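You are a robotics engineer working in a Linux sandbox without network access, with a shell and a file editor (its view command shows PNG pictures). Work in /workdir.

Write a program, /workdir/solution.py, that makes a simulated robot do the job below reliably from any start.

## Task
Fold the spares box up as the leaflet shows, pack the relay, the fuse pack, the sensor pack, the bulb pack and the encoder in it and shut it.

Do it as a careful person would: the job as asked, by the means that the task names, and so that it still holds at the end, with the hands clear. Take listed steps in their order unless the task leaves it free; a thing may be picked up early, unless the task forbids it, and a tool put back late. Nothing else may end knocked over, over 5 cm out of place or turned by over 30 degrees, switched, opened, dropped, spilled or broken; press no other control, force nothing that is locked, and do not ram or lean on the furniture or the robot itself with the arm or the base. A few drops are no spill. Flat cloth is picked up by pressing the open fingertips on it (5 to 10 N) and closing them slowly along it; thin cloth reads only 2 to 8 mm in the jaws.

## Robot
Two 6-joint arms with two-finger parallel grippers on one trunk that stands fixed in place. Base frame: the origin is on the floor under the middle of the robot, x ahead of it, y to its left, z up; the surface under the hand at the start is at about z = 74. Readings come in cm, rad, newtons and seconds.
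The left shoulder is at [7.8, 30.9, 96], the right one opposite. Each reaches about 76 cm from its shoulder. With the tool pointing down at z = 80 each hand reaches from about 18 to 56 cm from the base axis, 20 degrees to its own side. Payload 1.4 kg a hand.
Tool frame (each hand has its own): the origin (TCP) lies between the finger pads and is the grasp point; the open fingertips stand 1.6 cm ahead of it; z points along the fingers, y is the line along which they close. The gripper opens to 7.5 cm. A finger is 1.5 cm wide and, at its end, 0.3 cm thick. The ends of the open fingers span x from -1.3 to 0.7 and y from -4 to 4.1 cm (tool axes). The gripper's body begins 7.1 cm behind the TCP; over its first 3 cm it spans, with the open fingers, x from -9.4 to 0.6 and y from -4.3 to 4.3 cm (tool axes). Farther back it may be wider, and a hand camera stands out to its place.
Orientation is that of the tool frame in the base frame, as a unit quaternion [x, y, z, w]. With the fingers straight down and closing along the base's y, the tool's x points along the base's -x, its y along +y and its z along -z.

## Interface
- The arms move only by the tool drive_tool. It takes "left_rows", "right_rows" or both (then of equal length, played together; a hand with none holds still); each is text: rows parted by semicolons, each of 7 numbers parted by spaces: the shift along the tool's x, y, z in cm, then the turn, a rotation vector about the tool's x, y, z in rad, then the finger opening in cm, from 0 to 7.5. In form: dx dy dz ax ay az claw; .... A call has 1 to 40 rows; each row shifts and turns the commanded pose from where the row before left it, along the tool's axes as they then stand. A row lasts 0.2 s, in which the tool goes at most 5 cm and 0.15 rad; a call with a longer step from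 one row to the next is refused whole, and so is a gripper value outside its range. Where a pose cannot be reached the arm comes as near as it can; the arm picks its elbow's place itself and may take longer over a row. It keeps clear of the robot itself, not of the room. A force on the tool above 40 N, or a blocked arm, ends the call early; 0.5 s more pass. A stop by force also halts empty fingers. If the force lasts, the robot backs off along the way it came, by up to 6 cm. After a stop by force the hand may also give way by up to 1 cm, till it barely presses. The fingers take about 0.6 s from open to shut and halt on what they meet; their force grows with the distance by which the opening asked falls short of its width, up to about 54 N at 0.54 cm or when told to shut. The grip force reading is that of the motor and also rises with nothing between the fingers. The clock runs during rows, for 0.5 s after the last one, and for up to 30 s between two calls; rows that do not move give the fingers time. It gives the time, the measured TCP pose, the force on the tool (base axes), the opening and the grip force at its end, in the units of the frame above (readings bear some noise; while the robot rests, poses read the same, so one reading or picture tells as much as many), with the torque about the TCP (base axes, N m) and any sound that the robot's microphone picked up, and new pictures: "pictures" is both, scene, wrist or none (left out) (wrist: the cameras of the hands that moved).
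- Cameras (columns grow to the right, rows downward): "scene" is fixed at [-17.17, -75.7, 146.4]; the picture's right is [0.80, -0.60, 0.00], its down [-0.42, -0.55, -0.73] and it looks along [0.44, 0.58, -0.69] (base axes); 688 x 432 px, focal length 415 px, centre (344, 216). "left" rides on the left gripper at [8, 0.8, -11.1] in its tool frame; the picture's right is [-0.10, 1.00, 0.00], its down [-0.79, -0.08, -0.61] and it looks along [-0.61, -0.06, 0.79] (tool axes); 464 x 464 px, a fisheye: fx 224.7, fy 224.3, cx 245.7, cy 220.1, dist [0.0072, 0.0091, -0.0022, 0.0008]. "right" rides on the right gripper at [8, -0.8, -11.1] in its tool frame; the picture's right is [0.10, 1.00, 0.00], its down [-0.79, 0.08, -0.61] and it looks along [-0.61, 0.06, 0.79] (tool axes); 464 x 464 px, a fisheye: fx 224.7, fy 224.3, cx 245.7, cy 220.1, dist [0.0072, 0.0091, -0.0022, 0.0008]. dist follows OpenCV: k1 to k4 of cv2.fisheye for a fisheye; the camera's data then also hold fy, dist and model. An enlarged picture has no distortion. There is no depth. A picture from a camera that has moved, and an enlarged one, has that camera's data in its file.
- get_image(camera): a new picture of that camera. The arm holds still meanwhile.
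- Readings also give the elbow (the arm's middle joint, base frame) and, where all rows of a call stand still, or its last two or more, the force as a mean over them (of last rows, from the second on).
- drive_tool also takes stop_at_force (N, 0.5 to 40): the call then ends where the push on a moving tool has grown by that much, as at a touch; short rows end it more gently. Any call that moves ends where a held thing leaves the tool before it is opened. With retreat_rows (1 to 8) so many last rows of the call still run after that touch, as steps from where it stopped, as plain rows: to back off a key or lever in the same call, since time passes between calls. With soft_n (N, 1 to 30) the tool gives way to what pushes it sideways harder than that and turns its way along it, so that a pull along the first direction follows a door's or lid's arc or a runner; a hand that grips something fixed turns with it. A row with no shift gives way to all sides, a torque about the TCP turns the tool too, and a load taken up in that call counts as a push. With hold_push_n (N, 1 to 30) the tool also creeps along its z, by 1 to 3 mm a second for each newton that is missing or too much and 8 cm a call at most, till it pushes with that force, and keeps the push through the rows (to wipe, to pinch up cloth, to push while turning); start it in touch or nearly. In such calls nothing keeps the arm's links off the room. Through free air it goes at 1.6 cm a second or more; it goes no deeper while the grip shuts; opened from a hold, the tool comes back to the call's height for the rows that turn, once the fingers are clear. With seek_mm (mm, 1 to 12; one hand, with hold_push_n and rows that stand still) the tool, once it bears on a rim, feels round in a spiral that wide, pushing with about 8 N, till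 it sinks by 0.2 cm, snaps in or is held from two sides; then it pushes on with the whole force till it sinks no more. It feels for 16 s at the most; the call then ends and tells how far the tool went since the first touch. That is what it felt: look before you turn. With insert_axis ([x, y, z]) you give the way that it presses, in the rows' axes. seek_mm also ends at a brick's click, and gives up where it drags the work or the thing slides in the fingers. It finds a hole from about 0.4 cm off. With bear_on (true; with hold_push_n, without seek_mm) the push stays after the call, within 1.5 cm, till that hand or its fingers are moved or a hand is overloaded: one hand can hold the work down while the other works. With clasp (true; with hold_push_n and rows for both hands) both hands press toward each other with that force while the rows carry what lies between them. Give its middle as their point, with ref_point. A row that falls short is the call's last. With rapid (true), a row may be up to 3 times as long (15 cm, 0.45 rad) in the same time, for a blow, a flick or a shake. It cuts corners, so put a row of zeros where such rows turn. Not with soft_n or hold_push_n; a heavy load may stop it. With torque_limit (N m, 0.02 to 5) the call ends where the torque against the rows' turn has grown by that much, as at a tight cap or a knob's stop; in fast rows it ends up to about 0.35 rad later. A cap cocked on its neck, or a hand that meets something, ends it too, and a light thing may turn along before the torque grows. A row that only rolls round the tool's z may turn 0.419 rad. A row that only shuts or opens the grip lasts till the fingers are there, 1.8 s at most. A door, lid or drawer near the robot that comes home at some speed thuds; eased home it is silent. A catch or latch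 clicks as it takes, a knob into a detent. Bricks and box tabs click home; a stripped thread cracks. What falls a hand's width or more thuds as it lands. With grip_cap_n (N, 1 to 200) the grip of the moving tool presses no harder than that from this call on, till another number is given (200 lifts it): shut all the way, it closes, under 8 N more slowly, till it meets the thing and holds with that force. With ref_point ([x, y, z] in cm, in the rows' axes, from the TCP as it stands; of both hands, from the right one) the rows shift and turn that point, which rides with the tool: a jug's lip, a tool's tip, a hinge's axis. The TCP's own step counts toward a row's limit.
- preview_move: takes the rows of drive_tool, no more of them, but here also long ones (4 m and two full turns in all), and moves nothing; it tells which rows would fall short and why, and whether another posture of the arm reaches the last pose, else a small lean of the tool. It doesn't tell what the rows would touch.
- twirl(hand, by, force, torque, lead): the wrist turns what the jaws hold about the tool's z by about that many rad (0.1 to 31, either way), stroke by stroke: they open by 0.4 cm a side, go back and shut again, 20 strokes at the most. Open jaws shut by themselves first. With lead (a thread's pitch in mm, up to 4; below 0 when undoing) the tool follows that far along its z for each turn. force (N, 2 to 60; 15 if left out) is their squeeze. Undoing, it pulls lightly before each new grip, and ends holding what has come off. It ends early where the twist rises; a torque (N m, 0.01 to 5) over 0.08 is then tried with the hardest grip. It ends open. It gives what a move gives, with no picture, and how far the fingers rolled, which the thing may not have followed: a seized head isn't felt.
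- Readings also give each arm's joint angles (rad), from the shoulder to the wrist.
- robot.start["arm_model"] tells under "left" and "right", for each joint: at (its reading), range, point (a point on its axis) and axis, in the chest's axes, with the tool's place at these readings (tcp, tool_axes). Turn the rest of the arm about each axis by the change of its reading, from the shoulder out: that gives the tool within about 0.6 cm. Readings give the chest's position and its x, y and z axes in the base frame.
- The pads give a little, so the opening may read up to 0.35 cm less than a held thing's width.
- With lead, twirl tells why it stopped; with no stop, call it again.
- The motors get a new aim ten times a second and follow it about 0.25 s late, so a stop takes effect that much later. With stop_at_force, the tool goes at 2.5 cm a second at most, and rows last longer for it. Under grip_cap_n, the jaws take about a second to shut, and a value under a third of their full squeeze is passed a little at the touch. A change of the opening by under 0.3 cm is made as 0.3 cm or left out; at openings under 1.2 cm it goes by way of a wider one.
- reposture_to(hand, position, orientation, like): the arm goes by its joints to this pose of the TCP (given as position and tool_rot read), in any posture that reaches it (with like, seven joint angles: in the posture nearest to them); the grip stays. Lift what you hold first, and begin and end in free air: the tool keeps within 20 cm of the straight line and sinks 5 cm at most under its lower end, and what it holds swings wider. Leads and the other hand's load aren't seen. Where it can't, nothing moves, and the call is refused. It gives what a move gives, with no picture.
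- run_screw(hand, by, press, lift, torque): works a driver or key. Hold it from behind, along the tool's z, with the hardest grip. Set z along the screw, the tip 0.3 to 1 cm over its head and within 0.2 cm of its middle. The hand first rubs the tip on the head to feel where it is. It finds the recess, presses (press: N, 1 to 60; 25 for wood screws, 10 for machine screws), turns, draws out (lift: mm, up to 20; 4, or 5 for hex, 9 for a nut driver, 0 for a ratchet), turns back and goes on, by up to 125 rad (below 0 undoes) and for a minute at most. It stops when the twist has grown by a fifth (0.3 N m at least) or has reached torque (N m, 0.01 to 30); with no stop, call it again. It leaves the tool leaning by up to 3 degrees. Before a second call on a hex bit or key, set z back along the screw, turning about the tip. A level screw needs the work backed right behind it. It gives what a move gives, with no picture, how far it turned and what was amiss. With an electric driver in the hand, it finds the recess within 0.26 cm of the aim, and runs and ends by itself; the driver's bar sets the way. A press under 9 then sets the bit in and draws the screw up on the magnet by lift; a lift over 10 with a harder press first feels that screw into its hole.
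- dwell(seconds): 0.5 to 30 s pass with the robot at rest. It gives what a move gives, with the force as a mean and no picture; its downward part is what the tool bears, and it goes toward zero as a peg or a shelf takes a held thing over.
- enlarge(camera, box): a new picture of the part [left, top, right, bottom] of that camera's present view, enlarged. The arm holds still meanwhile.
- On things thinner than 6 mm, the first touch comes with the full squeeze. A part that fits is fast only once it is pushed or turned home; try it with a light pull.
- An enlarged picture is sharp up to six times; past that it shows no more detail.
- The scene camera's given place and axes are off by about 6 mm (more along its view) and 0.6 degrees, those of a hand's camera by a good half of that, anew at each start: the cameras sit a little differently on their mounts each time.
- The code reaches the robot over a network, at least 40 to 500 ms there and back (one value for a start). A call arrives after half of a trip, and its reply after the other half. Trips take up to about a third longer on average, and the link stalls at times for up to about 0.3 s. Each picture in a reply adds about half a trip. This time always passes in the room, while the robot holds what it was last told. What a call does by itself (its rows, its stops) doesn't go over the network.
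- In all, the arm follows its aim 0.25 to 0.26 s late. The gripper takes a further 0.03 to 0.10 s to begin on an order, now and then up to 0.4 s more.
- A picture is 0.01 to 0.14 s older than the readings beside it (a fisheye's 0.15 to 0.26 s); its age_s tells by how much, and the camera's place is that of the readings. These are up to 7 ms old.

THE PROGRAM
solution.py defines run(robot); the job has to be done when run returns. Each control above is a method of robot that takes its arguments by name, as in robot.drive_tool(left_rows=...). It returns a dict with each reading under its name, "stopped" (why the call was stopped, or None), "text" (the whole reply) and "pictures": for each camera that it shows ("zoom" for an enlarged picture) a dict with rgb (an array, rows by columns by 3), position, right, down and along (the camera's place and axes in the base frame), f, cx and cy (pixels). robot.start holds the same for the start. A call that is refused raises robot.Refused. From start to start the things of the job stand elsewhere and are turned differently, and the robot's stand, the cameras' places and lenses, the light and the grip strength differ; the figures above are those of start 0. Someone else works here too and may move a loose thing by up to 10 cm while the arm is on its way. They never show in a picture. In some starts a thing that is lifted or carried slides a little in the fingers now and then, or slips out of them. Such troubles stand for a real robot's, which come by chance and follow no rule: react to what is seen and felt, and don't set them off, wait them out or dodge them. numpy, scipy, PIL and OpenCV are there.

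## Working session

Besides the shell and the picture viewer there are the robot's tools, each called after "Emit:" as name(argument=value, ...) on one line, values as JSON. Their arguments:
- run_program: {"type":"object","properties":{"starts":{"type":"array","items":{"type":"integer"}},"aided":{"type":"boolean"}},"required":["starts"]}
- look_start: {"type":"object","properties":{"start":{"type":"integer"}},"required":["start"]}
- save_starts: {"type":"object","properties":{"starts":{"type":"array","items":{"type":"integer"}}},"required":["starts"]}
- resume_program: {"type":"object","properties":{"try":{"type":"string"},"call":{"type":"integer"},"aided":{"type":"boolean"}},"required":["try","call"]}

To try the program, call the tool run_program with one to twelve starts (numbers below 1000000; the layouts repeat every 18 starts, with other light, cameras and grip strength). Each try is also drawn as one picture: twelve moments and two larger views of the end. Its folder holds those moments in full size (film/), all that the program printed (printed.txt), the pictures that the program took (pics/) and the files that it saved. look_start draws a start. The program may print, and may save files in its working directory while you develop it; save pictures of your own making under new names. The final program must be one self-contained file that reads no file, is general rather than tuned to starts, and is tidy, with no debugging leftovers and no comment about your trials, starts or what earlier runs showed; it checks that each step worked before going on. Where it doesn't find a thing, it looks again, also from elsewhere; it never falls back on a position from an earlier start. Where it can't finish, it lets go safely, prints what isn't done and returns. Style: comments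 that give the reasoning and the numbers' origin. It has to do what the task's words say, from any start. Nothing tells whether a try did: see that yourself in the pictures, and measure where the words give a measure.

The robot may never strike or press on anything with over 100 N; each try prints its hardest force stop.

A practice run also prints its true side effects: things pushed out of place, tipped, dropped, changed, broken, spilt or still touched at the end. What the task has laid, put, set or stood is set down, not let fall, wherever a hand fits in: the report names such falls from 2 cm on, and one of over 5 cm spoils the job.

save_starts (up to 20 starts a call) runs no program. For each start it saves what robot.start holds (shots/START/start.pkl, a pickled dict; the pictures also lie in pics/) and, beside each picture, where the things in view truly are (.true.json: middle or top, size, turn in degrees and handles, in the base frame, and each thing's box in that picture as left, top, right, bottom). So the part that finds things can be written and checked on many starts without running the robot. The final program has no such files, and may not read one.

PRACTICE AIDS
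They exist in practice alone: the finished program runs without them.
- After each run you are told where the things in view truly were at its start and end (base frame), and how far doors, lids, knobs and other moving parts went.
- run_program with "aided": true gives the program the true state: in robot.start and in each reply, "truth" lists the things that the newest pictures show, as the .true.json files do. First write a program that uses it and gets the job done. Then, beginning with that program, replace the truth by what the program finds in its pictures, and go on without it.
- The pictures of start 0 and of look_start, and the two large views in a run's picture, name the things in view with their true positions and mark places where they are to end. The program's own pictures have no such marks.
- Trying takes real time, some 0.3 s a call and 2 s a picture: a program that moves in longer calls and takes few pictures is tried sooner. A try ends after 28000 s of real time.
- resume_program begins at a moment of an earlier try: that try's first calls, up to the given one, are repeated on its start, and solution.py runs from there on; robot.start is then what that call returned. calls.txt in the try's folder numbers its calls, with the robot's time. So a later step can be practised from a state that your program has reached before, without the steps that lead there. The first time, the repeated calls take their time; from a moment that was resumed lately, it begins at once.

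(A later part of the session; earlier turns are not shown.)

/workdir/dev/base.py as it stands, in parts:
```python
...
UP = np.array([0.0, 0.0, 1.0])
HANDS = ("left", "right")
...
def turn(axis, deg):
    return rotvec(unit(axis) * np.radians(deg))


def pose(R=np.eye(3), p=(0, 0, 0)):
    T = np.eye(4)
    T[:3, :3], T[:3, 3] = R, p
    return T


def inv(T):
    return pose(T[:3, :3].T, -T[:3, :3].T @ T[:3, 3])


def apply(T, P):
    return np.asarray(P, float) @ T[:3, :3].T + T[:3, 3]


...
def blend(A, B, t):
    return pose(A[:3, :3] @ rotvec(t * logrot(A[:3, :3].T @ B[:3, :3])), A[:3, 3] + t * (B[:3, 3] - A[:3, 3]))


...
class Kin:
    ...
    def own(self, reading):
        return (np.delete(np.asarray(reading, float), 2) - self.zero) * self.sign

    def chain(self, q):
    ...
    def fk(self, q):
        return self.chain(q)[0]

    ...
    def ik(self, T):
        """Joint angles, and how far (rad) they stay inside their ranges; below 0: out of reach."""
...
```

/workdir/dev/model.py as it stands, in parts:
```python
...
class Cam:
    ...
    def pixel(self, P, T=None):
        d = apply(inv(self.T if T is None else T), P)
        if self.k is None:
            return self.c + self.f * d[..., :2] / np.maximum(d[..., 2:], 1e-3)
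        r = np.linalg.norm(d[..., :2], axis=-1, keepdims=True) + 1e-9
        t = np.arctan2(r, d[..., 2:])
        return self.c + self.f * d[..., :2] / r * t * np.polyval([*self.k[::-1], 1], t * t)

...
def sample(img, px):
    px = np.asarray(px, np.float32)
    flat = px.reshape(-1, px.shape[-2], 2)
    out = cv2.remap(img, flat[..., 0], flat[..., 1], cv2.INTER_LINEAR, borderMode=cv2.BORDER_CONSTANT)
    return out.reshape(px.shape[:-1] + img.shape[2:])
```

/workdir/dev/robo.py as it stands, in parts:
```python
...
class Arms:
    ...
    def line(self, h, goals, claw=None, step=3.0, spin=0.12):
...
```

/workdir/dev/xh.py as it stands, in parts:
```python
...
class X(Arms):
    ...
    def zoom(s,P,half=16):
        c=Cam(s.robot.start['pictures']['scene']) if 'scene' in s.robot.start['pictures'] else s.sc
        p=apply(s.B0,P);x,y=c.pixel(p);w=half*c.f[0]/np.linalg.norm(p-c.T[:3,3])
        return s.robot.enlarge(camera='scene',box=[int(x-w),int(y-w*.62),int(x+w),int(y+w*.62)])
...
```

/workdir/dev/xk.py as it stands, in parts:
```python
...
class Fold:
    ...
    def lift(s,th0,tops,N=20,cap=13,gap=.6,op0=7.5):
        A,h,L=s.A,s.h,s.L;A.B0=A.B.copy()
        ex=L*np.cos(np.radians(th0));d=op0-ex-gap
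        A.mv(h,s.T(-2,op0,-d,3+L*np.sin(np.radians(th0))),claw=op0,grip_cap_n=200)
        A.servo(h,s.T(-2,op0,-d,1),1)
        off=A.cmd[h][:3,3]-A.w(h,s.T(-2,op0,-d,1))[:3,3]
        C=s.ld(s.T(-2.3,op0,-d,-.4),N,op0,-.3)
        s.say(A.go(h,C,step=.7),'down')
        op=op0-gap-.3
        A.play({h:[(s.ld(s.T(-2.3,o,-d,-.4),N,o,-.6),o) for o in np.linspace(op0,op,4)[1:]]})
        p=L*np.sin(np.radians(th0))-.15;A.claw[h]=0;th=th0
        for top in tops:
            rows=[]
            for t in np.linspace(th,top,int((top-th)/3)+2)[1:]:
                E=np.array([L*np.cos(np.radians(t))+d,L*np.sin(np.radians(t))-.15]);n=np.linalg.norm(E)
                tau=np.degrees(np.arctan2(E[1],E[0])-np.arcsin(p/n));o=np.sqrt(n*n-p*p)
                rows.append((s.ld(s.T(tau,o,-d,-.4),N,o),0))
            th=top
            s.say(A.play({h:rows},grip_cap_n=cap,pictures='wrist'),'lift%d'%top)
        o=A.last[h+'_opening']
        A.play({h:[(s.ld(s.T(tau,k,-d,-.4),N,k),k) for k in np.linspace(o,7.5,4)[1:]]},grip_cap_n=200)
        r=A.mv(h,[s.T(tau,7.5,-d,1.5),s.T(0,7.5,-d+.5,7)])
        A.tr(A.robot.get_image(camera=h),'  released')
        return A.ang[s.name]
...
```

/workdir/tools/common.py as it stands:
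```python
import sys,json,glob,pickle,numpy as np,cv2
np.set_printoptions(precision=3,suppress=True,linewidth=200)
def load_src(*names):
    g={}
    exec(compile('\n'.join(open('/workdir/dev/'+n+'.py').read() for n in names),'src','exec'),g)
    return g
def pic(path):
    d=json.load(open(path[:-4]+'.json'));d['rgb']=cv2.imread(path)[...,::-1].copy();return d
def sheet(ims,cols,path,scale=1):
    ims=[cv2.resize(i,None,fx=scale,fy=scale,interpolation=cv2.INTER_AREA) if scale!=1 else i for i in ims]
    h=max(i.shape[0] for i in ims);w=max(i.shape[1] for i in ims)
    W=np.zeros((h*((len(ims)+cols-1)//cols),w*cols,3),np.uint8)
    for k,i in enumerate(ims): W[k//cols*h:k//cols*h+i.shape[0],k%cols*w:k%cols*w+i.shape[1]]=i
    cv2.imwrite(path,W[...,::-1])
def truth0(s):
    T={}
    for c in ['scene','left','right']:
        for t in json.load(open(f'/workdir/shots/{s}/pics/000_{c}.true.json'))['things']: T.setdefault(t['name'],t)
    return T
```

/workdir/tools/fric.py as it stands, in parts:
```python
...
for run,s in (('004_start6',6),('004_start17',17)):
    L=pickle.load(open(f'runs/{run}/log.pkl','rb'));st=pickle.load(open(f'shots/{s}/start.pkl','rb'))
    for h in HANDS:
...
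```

Emit:
run_program(starts=[6], aided=true)

```text
start 6: the program ran to its end; ended at 33 s after 209 calls; force stops 0; side effects: none; picture: runs/016_start6/film.png
truly, at the start (base frame, cm): spares box middle [41.3, -9.2, 74.1], turned -175.0 degrees; relay middle [25.2, 11.3, 75.1], turned -124.0 degrees; spares box inside top [41.4, -9.4, 74.3], turned -175.0 degrees; fuse pack middle [32.4, 21.8, 74.9], turned -107.0 degrees; sensor pack middle [41.8, 17.6, 75.1], turned -118.0 degrees; bulb pack middle [64.5, 19.7, 75.0], turned 35.0 degrees; encoder middle [33.7, 14.4, 75.2], turned -2.0 degrees; spares box right side middle [29.3, -10.2, 74.1], turned to 0.0 degrees (shut 90.0, open 0.0); processor fan middle [30.1, 31.0, 74.7], turned -90.0 degrees; processor middle [41.1, 28.2, 76.0], turned -90.0 degrees; spares box right back ear middle [30.2, -20.7, 74.1], turned to 0.0 degrees (shut 90.0, open 0.0); spares box right front ear middle [28.4, 0.5, 74.1], turned to -0.0 degrees (shut 90.0, open 0.0); spares box back wall middle [42.2, -19.7, 74.1], turned to -0.0 degrees (shut 90.0, open 0.0); red memory module middle [40.4, 39.2, 76.4], turned -90.0 degrees; coin cell middle [47.1, 28.2, 76.0], turned -90.0 degrees; spares box front wall middle [40.4, 1.3, 74.1], turned to -0.0 degrees (shut 90.0, open 0.0)
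truly, at the end (base frame, cm): spares box middle [41.3, -9.2, 74.1], turned -175.0 degrees; relay middle [25.2, 11.3, 75.1], turned -124.0 degrees; spares box inside top [41.4, -9.4, 74.3], turned -175.0 degrees; fuse pack middle [32.4, 21.8, 74.9], turned -107.0 degrees; sensor pack middle [41.8, 17.6, 75.1], turned -118.0 degrees; bulb pack middle [64.5, 19.7, 75.0], turned 35.0 degrees; encoder middle [33.7, 14.4, 75.2], turned -2.0 degrees; spares box front wall middle [40.4, 1.3, 74.1], turned to -0.0 degrees (shut 90.0, open 0.0); spares box right side middle [29.3, -10.2, 74.1], turned to 0.0 degrees (shut 90.0, open 0.0); spares box back wall middle [42.2, -19.7, 74.1], turned to -0.0 degrees (shut 90.0, open 0.0); spares box wall top middle [40.2, 4.1, 74.1], turned to -0.0 degrees (shut 90.0, open 0.0); spares box right front ear middle [28.4, 0.5, 74.1], turned to -0.0 degrees (shut 90.0, open 0.0); spares box left side middle [53.4, -8.2, 74.1], turned to 0.0 degrees (shut 90.0, open 0.0); spares box right back ear middle [30.2, -20.7, 74.1], turned to 0.0 degrees (shut 90.0, open 0.0); spares box inner wall middle [40.0, 6.7, 74.1], turned to 0.0 degrees (shut 90.0, open 0.0); spares box left front ear middle [52.4, 2.5, 74.1], turned to -0.0 degrees (shut 90.0, open 0.0)
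truly, parts that move: spares box right side turns from 90 (shut) to 0 (open) degrees: 0 at the start, 0 to 0 on the way, 0 at the end; spares box right back ear turns from 90 (shut) to 0 (open) degrees: 0 at the start, 0 to 0 on the way, 0 at the end; spares box right front ear turns from 90 (shut) to 0 (open) degrees: -0 at the start, -0 to -0 on the way, -0 at the end; spares box back wall turns from 90 (shut) to 0 (open) degrees: -0 at the start, -0 to -0 on the way, -0 at the end; spares box front wall turns from 90 (shut) to 0 (open) degrees: -0 at the start, -0 to -0 on the way, -0 at the end; spares box wall top turns from 90 (shut) to 0 (open) degrees: -0 at the start, -0 to -0 on the way, -0 at the end; spares box left front ear turns from 90 (shut) to 0 (open) degrees: -0 at the start, -0 to -0 on the way, -0 at the end; spares box left side turns from 90 (shut) to 0 (open) degrees: 0 at the start, 0 to 0 on the way, 0 at the end
0 start {'b': (41.3, -9.2, -175)} 
175
```

```bash
cd /workdir && cat > tools/coll.py <<'EOF'
import sys;sys.path.insert(0,'/workdir/tools')
from common import *
globals().update(load_src('base','model'))
from scipy.optimize import least_squares
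st=pickle.load(open('shots/6/start.pkl','rb'));kin={h:Kin(st,h) for h in HANDS}
D=pickle.load(open('runs/016_start6/log.pkl','rb'))
FING=np.array([[-.3,.15,.9,.7],[-.7,.5,-.9,1.2],[-.7,1,-3.4,1.4],[-3.2,1,-3.6,1.4],[-.8,1.2,-6,1.5],[-4.2,1.2,-5.8,1.5],[-8,1.2,-5.6,1.5]])
BODY=np.array([[-2,2,-8.6,2.8],[-2,-2,-8.6,2.8],[-6.8,2,-8.6,2.8],[-6.8,-2,-8.6,2.8],[-4.4,0,-13,3.2],[-4.4,0,-17,3.4],[8,0,-11.1,2.0],[3.5,0,-12.3,1]])
names=['f%d'%i for i in range(7)]*2+['b','b','b','b','cyl','cyl2','cam','stalk','j5','j5b','wrist','fa1','fa2','fa3','fa4','elbow','ua','ua2']
def balls(k,q,op=7.5):
    T,P,A=k.chain(q)
    F=FING+[0,op/2,0,0];H=np.vstack([F,F*[1,-1,1,1],BODY]);H[:,:3]=apply(T,H[:,:3])
    L=[(*(P[4]+A[4]*6.3),3.7),(*(P[4]+A[4]*3.5+(P[3]-P[4])*.6),3.2),(*P[3],4)]+[(*(P[3]+(P[2]-P[3])*t),4) for t in (.2,.4,.6,.8)]+[(*P[2],5)]+[(*(P[2]+(P[1]-P[2])*t),4) for t in (.3,.6)]
    return np.vstack([H,L])
if __name__=='__main__':
    body=[];arm=[]
    for h,what,T0,T1,sh,rad,Q in D:
        L=np.linalg.norm(T1[:3,3]-T0[:3,3])
        if rad>0.05 or sh>L-1: continue
        T=blend(T0,T1,1-sh/L);q=kin[h].ik(T)[0];S=balls(kin[h],q)
        if 'other' in what:
            o='right' if h=='left' else 'left';O=balls(kin[o],Q[o])
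            d=np.linalg.norm(S[:,None,:3]-O[None,:,:3],axis=2)-S[:,None,3]-O[None,:,3]
            i,j=np.unravel_index(d.argmin(),d.shape);arm.append((round(d.min(),1),names[i],names[j]))
        else: body.append((S,T))
    print(len(arm),len(body),len(D))
    from collections import defaultdict
    g=defaultdict(list)
    for d,a,b in arm: g[tuple(sorted((a,b)))].append(float(d))
    for k in g: print(k,sorted(g[k]))
    for S,T in body:
        m=S[:,0]-S[:,3];i=np.where(S[:,2]<97,m,99).argmin();print(T[:3,3].round(1),names[i],S[i].round(1),m[i].round(1))
    ims=[]
    Q=pickle.load(open('runs/015_start6/log.pkl','rb'))
    for f,q in zip(sorted(glob.glob('runs/015_start6/pics/*zoom.png')),Q):
        c=Cam(pic(f));im=c.rgb.copy()
        for s in balls(kin['right'],q['right']):
            p=c.pixel(s[:3]);cv2.circle(im,tuple(int(v) for v in p),int(s[3]*c.f[0]/np.linalg.norm(s[:3]-c.T[:3,3])),(0,255,0),1)
        ims.append(im)
    sheet(ims,2,'pics/a.png')
EOF
python3 tools/coll.py
```

```text
96 79 175
('f2', 'j5') [0.3, 0.5]
('b', 'cam') [-3.6, -3.5, -3.4, -3.2, -2.9, -2.5, -2.4, -2.2, -2.0, -1.6]
('b', 'f1') [-2.2, -1.0, -0.7]
('cam', 'f4') [-0.4]
('cam', 'cyl') [-2.0, -1.7, -1.3, -1.1]
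('cam', 'j5') [-0.9, -0.4]
('b', 'stalk') [-2.3]
('f1', 'f5') [-2.5]
('b', 'j5') [-1.2, -0.5, -0.4, 0.2, 0.4, 0.4]
('b', 'b') [-4.0, -3.7, -3.2, 0.4]
('b', 'f6') [-2.9, -2.7, -2.6, -2.4, -2.0, -1.8, -1.7, -1.7, -1.5, -1.0, -0.9, -0.3]
('b', 'f3') [-3.4, -3.3, -3.0]
('b', 'f4') [-4.0, -3.6, -1.9, -1.0, -0.5]
('b', 'f0') [-2.2, -1.4]
('f6', 'j5') [-0.6, -0.2, 0.2, 0.4, 0.5, 0.7, 0.7, 0.8]
('j5', 'wrist') [1.1, 1.4]
('cyl', 'f6') [0.1]
('b', 'cyl2') [0.6]
('cam', 'cyl2') [-1.7, -1.6, -0.8]
('j5', 'j5') [-0.8, -0.5, -0.3, -0.2, 0.1, 0.1, 0.4, 0.5, 0.6, 0.8]
('f2', 'f6') [-1.7, -0.7]
('cam', 'stalk') [-0.5]
('f2', 'f5') [-1.3, -1.0]
('f2', 'f4') [-1.0]
('f4', 'stalk') [-1.4]
('f4', 'j5') [0.2, 0.3, 0.4]
('b', 'f5') [-2.5]
('b', 'f2') [-2.6, -2.2]
('f5', 'j5') [0.5]
('f4', 'f6') [-2.7]
[ 24.2 -20.5  81. ] cam [ 12.2 -22.3  87.4   2. ] 10.2
[ 20.8 -39.4  78.3] cam [ 16.3 -33.4  89.7   2. ] 14.3
[ 29.1 -13.1  83.3] f6 [ 18.4 -12.5  85.5   1.5] 16.9
[ 22.5 -36.2  81. ] f6 [ 18.2 -27.   84.9   1.5] 16.7
[24.9 -5.8 81.9] f6 [15.8 -7.7 87.6  1.5] 14.3
[ 24.8 -26.4  80.1] cyl2 [ 18.8 -15.4  92.3   3.4] 15.4
[ 22.  -13.   84.2] f6 [15.4 -6.3 89.9  1.5] 13.9
[ 20.4 -41.   82.5] cam [ 12.3 -48.6  90.5   2. ] 10.3
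[19.7 -4.1 84.4] cam [ 13.7 -15.   90.    2. ] 11.7
[17.6 -0.4 82.1] cam [ 9.1 -6.7 90.7  2. ] 7.1
[ 17.9 -32.   83.9] cam [ 10.  -37.   93.8   2. ] 8.0
[ 26.5 -21.1  81.5] cyl2 [ 17.2 -11.3  92.7   3.4] 13.8
[ 24.  -44.3  82.3] f6 [ 16.4 -48.4  89.1   1.5] 14.9
[21.7 -8.9 79.4] cam [10.5 -8.8 87.2  2. ] 8.5
[ 24.2 -31.7  79.2] cam [ 13.3 -30.8  87.4   2. ] 11.3
[ 22.3 -31.6  83.9] f4 [ 16.5 -32.7  89.    1.5] 15.0
[ 24.7 -12.2  77.8] cyl2 [19.5 -1.6 90.9  3.4] 16.1
[26.2 -6.4 79.1] cam [ 16.9 -13.1  86.7   2. ] 14.9
[ 21.1 -42.   83. ] cam [ 16.1 -32.9  91.9   2. ] 14.1
[ 23.5 -10.2  78.1] cam [ 17.6 -16.2  88.9   2. ] 15.6
[ 23.6 -38.7  83.7] f4 [ 17.1 -37.6  87.8   1.5] 15.6
[ 22.5 -25.   75.8] f4 [ 18.3 -27.5  81.9   1.5] 16.8
[ 25.2 -39.3  78.2] cyl2 [ 18.9 -46.8  92.8   3.4] 15.5
[ 21.2 -20.1  78.2] f2 [ 17.9 -19.4  83.1   1.4] 16.5
[ 23.4 -34.7  80.7] f4 [ 18.  -32.   85.8   1.5] 16.5
[ 22.  -13.1  84.3] cam [ 15.9 -23.6  90.7   2. ] 13.9
[ 26.7 -38.   75.3] cam [ 18.6 -33.4  85.3   2. ] 16.6
[ 24.6 -11.1  81.2] cam [ 18.2 -20.8  88.4   2. ] 16.2
[ 24.7 -36.6  81.6] f4 [ 18.2 -36.9  86.    1.5] 16.7
[ 17.1 -48.1  80.9] cam [  5.8 -45.7  88.4   2. ] 3.8
[22.4 -9.3 82.4] f6 [13.6 -9.4 88.9  1.5] 12.1
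[ 22.2 -25.5  76.6] f4 [ 18.1 -29.7  81.7   1.5] 16.6
[28.2 -8.7 77.1] f6 [18.3 -9.9 81.8  1.5] 16.8
[ 27.3 -39.8  82.4] cyl2 [ 15.1 -45.5  93.7   3.4] 11.7
[ 18.7 -18.   76. ] cam [ 11.6 -16.8  87.7   2. ] 9.6
[21.2 -4.9 83.2] cam [15.4 -3.  95.4  2. ] 13.4
[ 23.5 -34.3  76.7] f6 [ 18.  -40.3  84.1   1.5] 16.5
[ 22.1 -20.7  80.1] f2 [ 18.  -23.7  83.1   1.4] 16.6
[25.1 -3.1 76. ] cam [ 18.5 -11.7  84.3   2. ] 16.5
[ 21.6 -19.3  78.7] f4 [ 18.1 -24.9  82.9   1.5] 16.6
[ 24.9 -31.1  76.3] f6 [ 18.  -35.5  83.6   1.5] 16.5
[26.1 34.6 76.8] f6 [18.  41.7 78.9  1.5] 16.5
[19.2 47.3 78.8] cam [16.2 50.  91.9  2. ] 14.2
[22.6 27.5 81.1] cam [13.  26.4 90.9  2. ] 11.0
[22.5 22.9 84.2] cam [14.8 29.2 93.6  2. ] 12.8
[31.3 12.5 79.4] cam [19.  14.4 84.9  2. ] 17.0
[21.4 28.8 83.9] f4 [17.  33.1 88.7  1.5] 15.5
[21.3 12.2 80.4] cam [12.9 17.8 89.7  2. ] 10.9
[18.8 38.9 78.1] cam [11.  35.  88.6  2. ] 9.0
[27.5 24.3 79.1] f6 [18.4 19.1 82.2  1.5] 16.9
[19.4  2.6 84.1] cam [ 6.7  6.  88.   2. ] 4.7
[19.8 22.1 79.8] cam [10.2 18.9 89.1  2. ] 8.2
[21.4 17.7 81. ] f2 [17.6 20.1 84.8  1.4] 16.2
[25.3 23.9 79.2] f6 [18.1 16.9 83.6  1.5] 16.6
[20.8 32.  79.2] cam [13.  29.6 90.2  2. ] 11.0
[19.  13.9 82.8] cam [13.3 21.1 93.1  2. ] 11.3
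[29.2 10.5 85.9] b [19.   9.1 90.3  2.8] 16.2
[19.7 22.  79.6] cam [10.5 22.1 89.7  2. ] 8.5
[19.9 19.6 80.9] cam [15.7 29.1 89.8  2. ] 13.7
[27.  19.7 76.5] f6 [18.4 14.2 80.3  1.5] 16.9
[24.6 27.8 79.7] cam [15.1 30.6 89.1  2. ] 13.1
[15.8 45.8 76.7] cam [ 9.6 41.1 88.   2. ] 7.6
[19.3 46.3 75. ] cam [ 6.9 44.5 80.5  2. ] 4.9
[23.5 36.2 83.9] f4 [16.9 38.6 87.3  1.5] 15.4
[19.8 21.  77.9] cam [15.2 23.3 90.6  2. ] 13.2
[21.1  8.2 78.4] cam [13.4  4.4 89.   2. ] 11.4
[25.1 28.1 83.6] cyl2 [17.3 17.5 95.2  3.4] 13.9
[22.5 33.8 79.6] cam [17.8 34.  92.5  2. ] 15.8
[28.4 15.6 77.8] f6 [18.5 11.6 80.2  1.5] 17.0
[19.3 16.3 82.9] cam [10.1 23.1 90.5  2. ] 8.1
[24.9 36.7 79.5] f6 [17.9 43.7 84.1  1.5] 16.4
[21.6 21.2 80.9] cam [12.1 26.4 89.1  2. ] 10.1
[20.4 41.1 78.3] cam [13.5 43.1 90.   2. ] 11.5
[16.9  3.5 75.8] cam [15.5  3.8 89.4  2. ] 13.5
[20.7 24.2 83.7] cam [12.9 31.9 91.9  2. ] 10.9
[23.1 45.7 82. ] f6 [15.2 46.5 89.5  1.5] 13.7
[21.2 13.6 85.9] f6 [13.6  8.7 92.   1.5] 12.1
[20.5 16.8 82.6] cam [16.6 26.7 91.2  2. ] 14.6
[20.6  4.1 82.1] cam [13.6  3.  93.9  2. ] 11.6
```

View /workdir/pics/a.png

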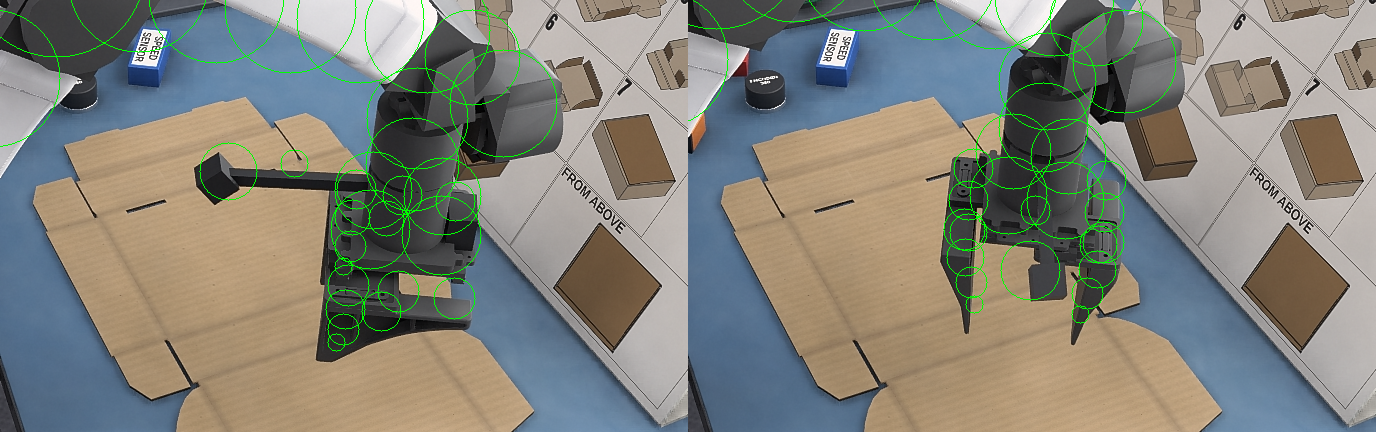

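```bash
cd /workdir && cat > tools/top.py <<'EOF'
import sys;sys.path.insert(0,'/workdir/tools')
from common import *
globals().update(load_src('base','model'))
ims=[]
S=2.6
xs=np.arange(90,0,-1/S);ys=np.arange(45,-70,-1/S)
P=np.stack([*np.meshgrid(xs,ys,indexing='ij'),np.full((len(xs),len(ys)),74.)],-1)
for s in range(18):
    st=pickle.load(open(f'shots/{s}/start.pkl','rb'))
    best=np.zeros(P.shape,np.float32);sc=np.full(P.shape[:2],-9.)
    for n,p in st['pictures'].items():
        c=Cam(p);col=sample(c.rgb.astype(np.float32),c.pixel(P))
        r=(col[...,0]-col[...,2])/(col.sum(-1)+60)
        k=np.where(col.sum(-1)<20,-5,np.where(abs(r)>.08,2,0))+(.5 if n=='scene' else 0)
        m=k>sc;best[m]=col[m];sc[m]=k[m]
    im=best.astype(np.uint8).copy()
    px=lambda x,y:(int((45-y)*S),int((90-x)*S))
    for b in (30,-30):
        cv2.circle(im,px(6,b),int(48*S),(255,0,0),1);cv2.circle(im,px(6,b),3,(255,0,0),-1)
    cv2.line(im,px(17,45),px(17,-50),(0,255,0),1)
    cv2.putText(im,str(s),(3,16),0,.6,(255,255,0),2)
    ims.append(im)
sheet(ims,5,'pics/a.png')
EOF
python3 tools/top.py
```

```text
(no output)
```

View /workdir/pics/a.png

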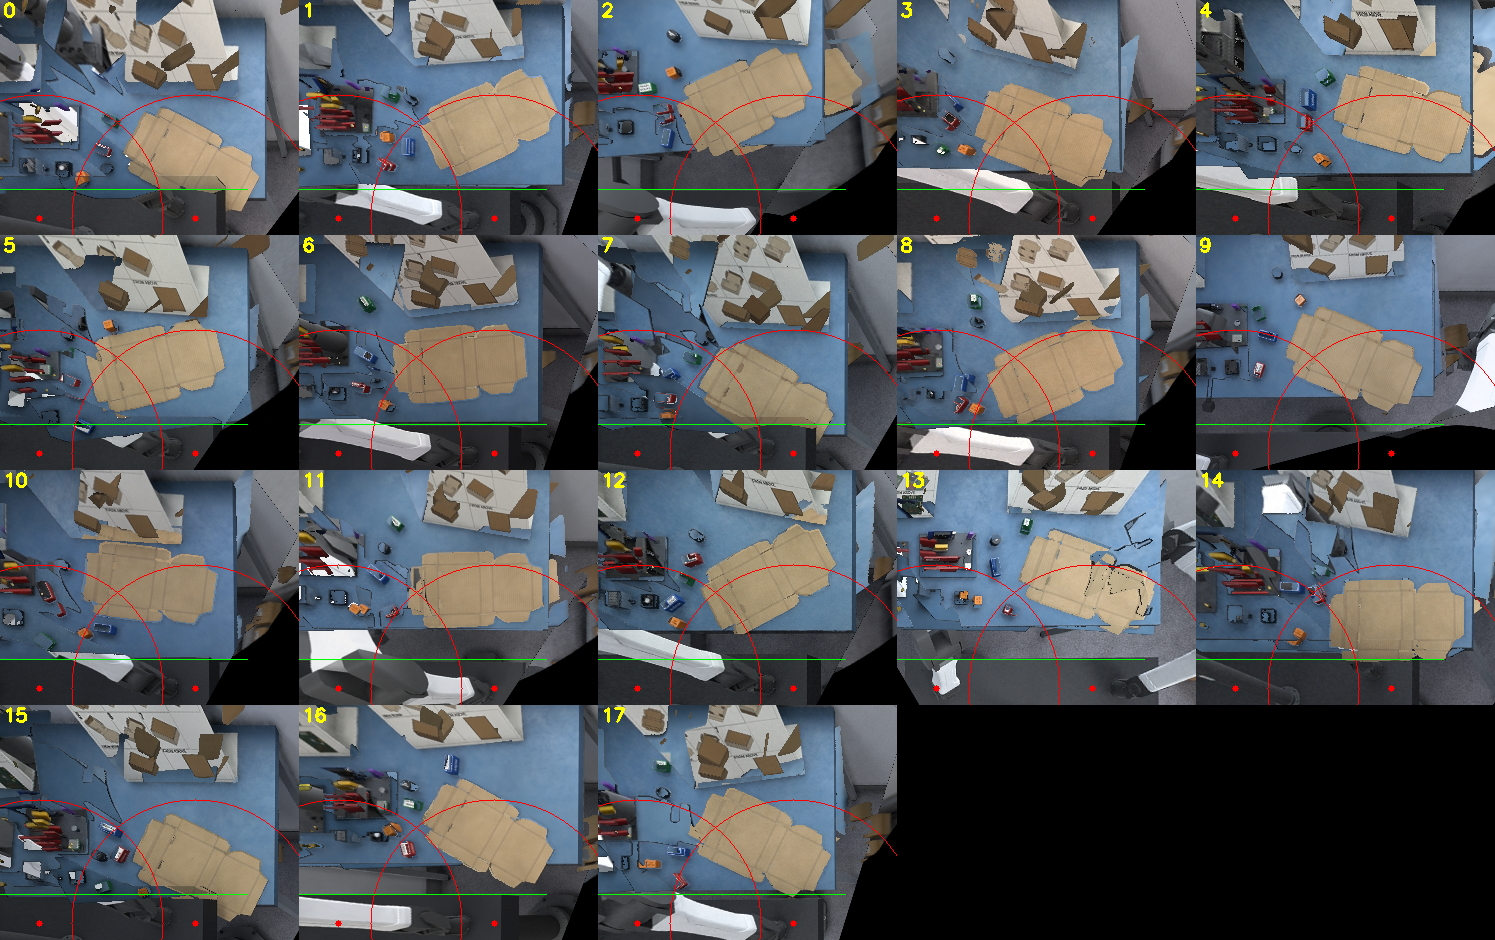

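```bash
cd /workdir && cat > tools/col.py <<'EOF'
import sys;sys.path.insert(0,'/workdir/tools')
from common import *
globals().update(load_src('base','model'))
ims=[]
for s in range(18):
    st=pickle.load(open(f'shots/{s}/start.pkl','rb'));T=truth0(s)['spares box']
    B=pose(turn(UP,T['yaw']),T['centre']);line='%2d'%s
    for n,p in st['pictures'].items():
        c=Cam(p);f=cv2.GaussianBlur(c.rgb.astype(np.float32),(0,0),1)
        r=(f[...,0]-f[...,2])/(f.sum(-1)+60)
        g=np.stack(np.meshgrid(np.arange(-8,8.),np.arange(-16,28.)),-1).reshape(-1,2)
        col=sample(f,c.pixel(apply(B,np.c_[g,0*g[:,0]]))[None])[0];rr=(col[:,0]-col[:,2])/(col.sum(-1)+60)
        t=np.median(col[rr>.06],0) if (rr>.06).sum()>20 else np.zeros(3)
        b=np.median(f[r<-.1],0)
        ch=lambda t:(t[0]-t[2])/(t.sum()+60)
        fin=np.median(f[370:420,225:265].reshape(-1,3),0) if n!='scene' else np.zeros(3)
        line+=' | %s t%s %.2f b%s %.2f'%(n[0],t.astype(int),ch(t),b.astype(int),ch(b))+(' g%.2f'%ch(fin) if n!='scene' else '')
    print(line, st['pictures']['right']['f'],st['pictures']['right']['rgb'].shape[0],round(st['pictures']['scene']['f']))
print(st['pictures']['right'].keys(),st['pictures']['right']['position'],st['pictures']['right']['right'])
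for s in (0,5,9,13):
    st=pickle.load(open(f'shots/{s}/start.pkl','rb'));k=Kin(st,'right');M=inv(k.fk(k.own(st['right_joint angles'])))@Cam(st['pictures']['right']).T;print(M[:3,3],M[:3,2],k.base,st['chest position'],st['chest axes'])
EOF
python3 tools/col.py
```

```text
 0 | s t[187 161 127] 0.11 b[107 137 168] -0.13 | r t[156 139 111] 0.09 b[ 77 104 135] -0.15 g-0.02 | l t[137 121  97] 0.10 b[ 59  80 104] -0.15 g-0.02 224.7 464 415
 1 | s t[185 163 128] 0.10 b[ 89 118 151] -0.15 | r t[195 168 134] 0.11 b[ 94 122 153] -0.14 g-0.01 | l t[194 172 141] 0.09 b[ 82 109 140] -0.15 g-0.02 224.7 464 594
 2 | s t[172 152 120] 0.10 b[ 91 122 153] -0.14 | r t[166 147 115] 0.10 b[ 84 113 142] -0.14 g-0.02 | l t[155 135 102] 0.12 b[ 63  83 102] -0.13 g-0.00 224.7 464 510
 3 | s t[179 149 112] 0.13 b[ 92 116 140] -0.12 | r t[174 145 109] 0.13 b[ 80 102 125] -0.12 g0.00 | l t[166 144 111] 0.11 b[ 73  96 119] -0.13 g-0.02 224.7 464 415
 4 | s t[189 164 128] 0.11 b[ 95 124 151] -0.13 | r t[144 126  94] 0.12 b[ 71  93 115] -0.13 g0.00 | l t[211 189 154] 0.09 b[ 95 126 159] -0.14 g-0.01 224.7 464 498
 5 | s t[173 153 120] 0.11 b[ 93 124 152] -0.14 | r t[151 133 104] 0.11 b[ 65  89 115] -0.15 g-0.02 | l t[143 123  96] 0.11 b[55 72 93] -0.14 g-0.01 224.7 464 594
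 6 | s t[151 128  98] 0.12 b[ 72  94 117] -0.13 | r t[155 137 106] 0.11 b[ 72  96 123] -0.14 g-0.02 | l t[176 156 122] 0.10 b[ 73  97 122] -0.14 g-0.02 224.7 464 594
 7 | s t[158 143 114] 0.09 b[ 84 114 143] -0.15 | r t[135 115  89] 0.12 b[ 69  90 113] -0.13 g-0.00 | l t[150 141 110] 0.09 b[ 66  93 117] -0.15 g-0.03 224.7 464 594
 8 | s t[180 152 117] 0.12 b[ 90 116 144] -0.13 | r t[166 148 117] 0.10 b[ 79 107 137] -0.15 g-0.02 | l t[158 140 107] 0.11 b[ 68  92 114] -0.14 g-0.01 224.7 464 594
 9 | s t[169 150 123] 0.09 b[ 85 114 147] -0.15 | r t[154 134 106] 0.11 b[ 87 113 143] -0.14 g-0.01 | l t[159 140 115] 0.09 b[ 78 102 135] -0.15 g-0.02 224.7 464 445
10 | s t[151 132 106] 0.10 b[ 74  98 129] -0.15 | r t[160 138 106] 0.11 b[ 76  99 125] -0.14 g-0.00 | l t[174 149 116] 0.12 b[ 77  99 122] -0.13 g-0.00 224.7 464 594
11 | s t[169 147 114] 0.11 b[ 88 114 140] -0.13 | r t[172 151 119] 0.11 b[ 83 111 141] -0.15 g-0.01 | l t[176 152 120] 0.11 b[ 81 105 134] -0.14 g-0.01 224.7 464 419
12 | s t[169 151 117] 0.11 b[ 90 121 147] -0.14 | r t[143 125  96] 0.11 b[ 76 100 124] -0.13 g-0.02 | l t[187 164 126] 0.11 b[ 83 109 135] -0.13 g-0.01 224.7 464 594
13 | s t[200 180 146] 0.09 b[ 97 127 158] -0.14 | r t[187 171 138] 0.09 b[ 91 125 160] -0.16 g-0.02 | l t[145 135 110] 0.08 b[ 60  86 113] -0.17 g-0.04 224.7 464 412
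14 | s t[166 146 117] 0.10 b[ 87 113 143] -0.14 | r t[157 139 109] 0.10 b[ 77 102 131] -0.15 g-0.02 | l t[182 161 126] 0.10 b[ 83 111 138] -0.14 g-0.02 224.7 464 594
15 | s t[159 141 110] 0.10 b[ 88 116 145] -0.14 | r t[127 114  90] 0.09 b[ 61  85 109] -0.15 g-0.03 | l t[162 142 108] 0.11 b[ 71  93 113] -0.13 g-0.01 224.7 464 594
16 | s t[177 153 119] 0.11 b[101 131 160] -0.13 | r t[133 123  99] 0.08 b[ 63  90 117] -0.16 g-0.04 | l t[182 165 131] 0.10 b[ 86 115 145] -0.14 g-0.02 224.7 464 594
17 | s t[171 152 120] 0.10 b[ 85 114 145] -0.15 | r t[170 150 116] 0.11 b[ 84 113 140] -0.14 g-0.01 | l t[157 145 114] 0.09 b[ 70  97 124] -0.15 g-0.03 224.7 464 407
dict_keys(['position', 'right', 'down', 'along', 'f', 'cx', 'cy', 'fy', 'dist', 'model', 'age_s', 'rgb']) [ 24.44  -8.59 106.19] [-0.102  0.995  0.001]
[  8.044  -0.813 -11.091] [-0.61   0.059  0.79 ] [  6. -30.  96.] [0.0, -0.01, 96.0] [[1.0, -0.0004, 0.0], [0.0004, 1.0, 0.0], [0.0, 0.0, 1.0]]
[  8.057  -0.792 -11.083] [-0.609  0.059  0.791] [  6.   -30.    95.99] [-0.01, 0.01, 95.99] [[1.0, -0.0004, 0.0], [0.0004, 1.0, 0.0], [0.0, 0.0, 1.0]]
[  8.105  -0.796 -11.089] [-0.61  0.06  0.79] [  6.   -30.    95.99] [-0.0, -0.02, 95.99] [[1.0, -0.0004, 0.0], [0.0004, 1.0, 0.0], [0.0, 0.0, 1.0]]
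[  8.042  -0.849 -11.082] [-0.609  0.06   0.791] [  6.   -30.    96.01] [-0.01, 0.0, 96.01] [[1.0, -0.0004, 0.0], [0.0004, 1.0, 0.0], [0.0, 0.0, 1.0]]
```

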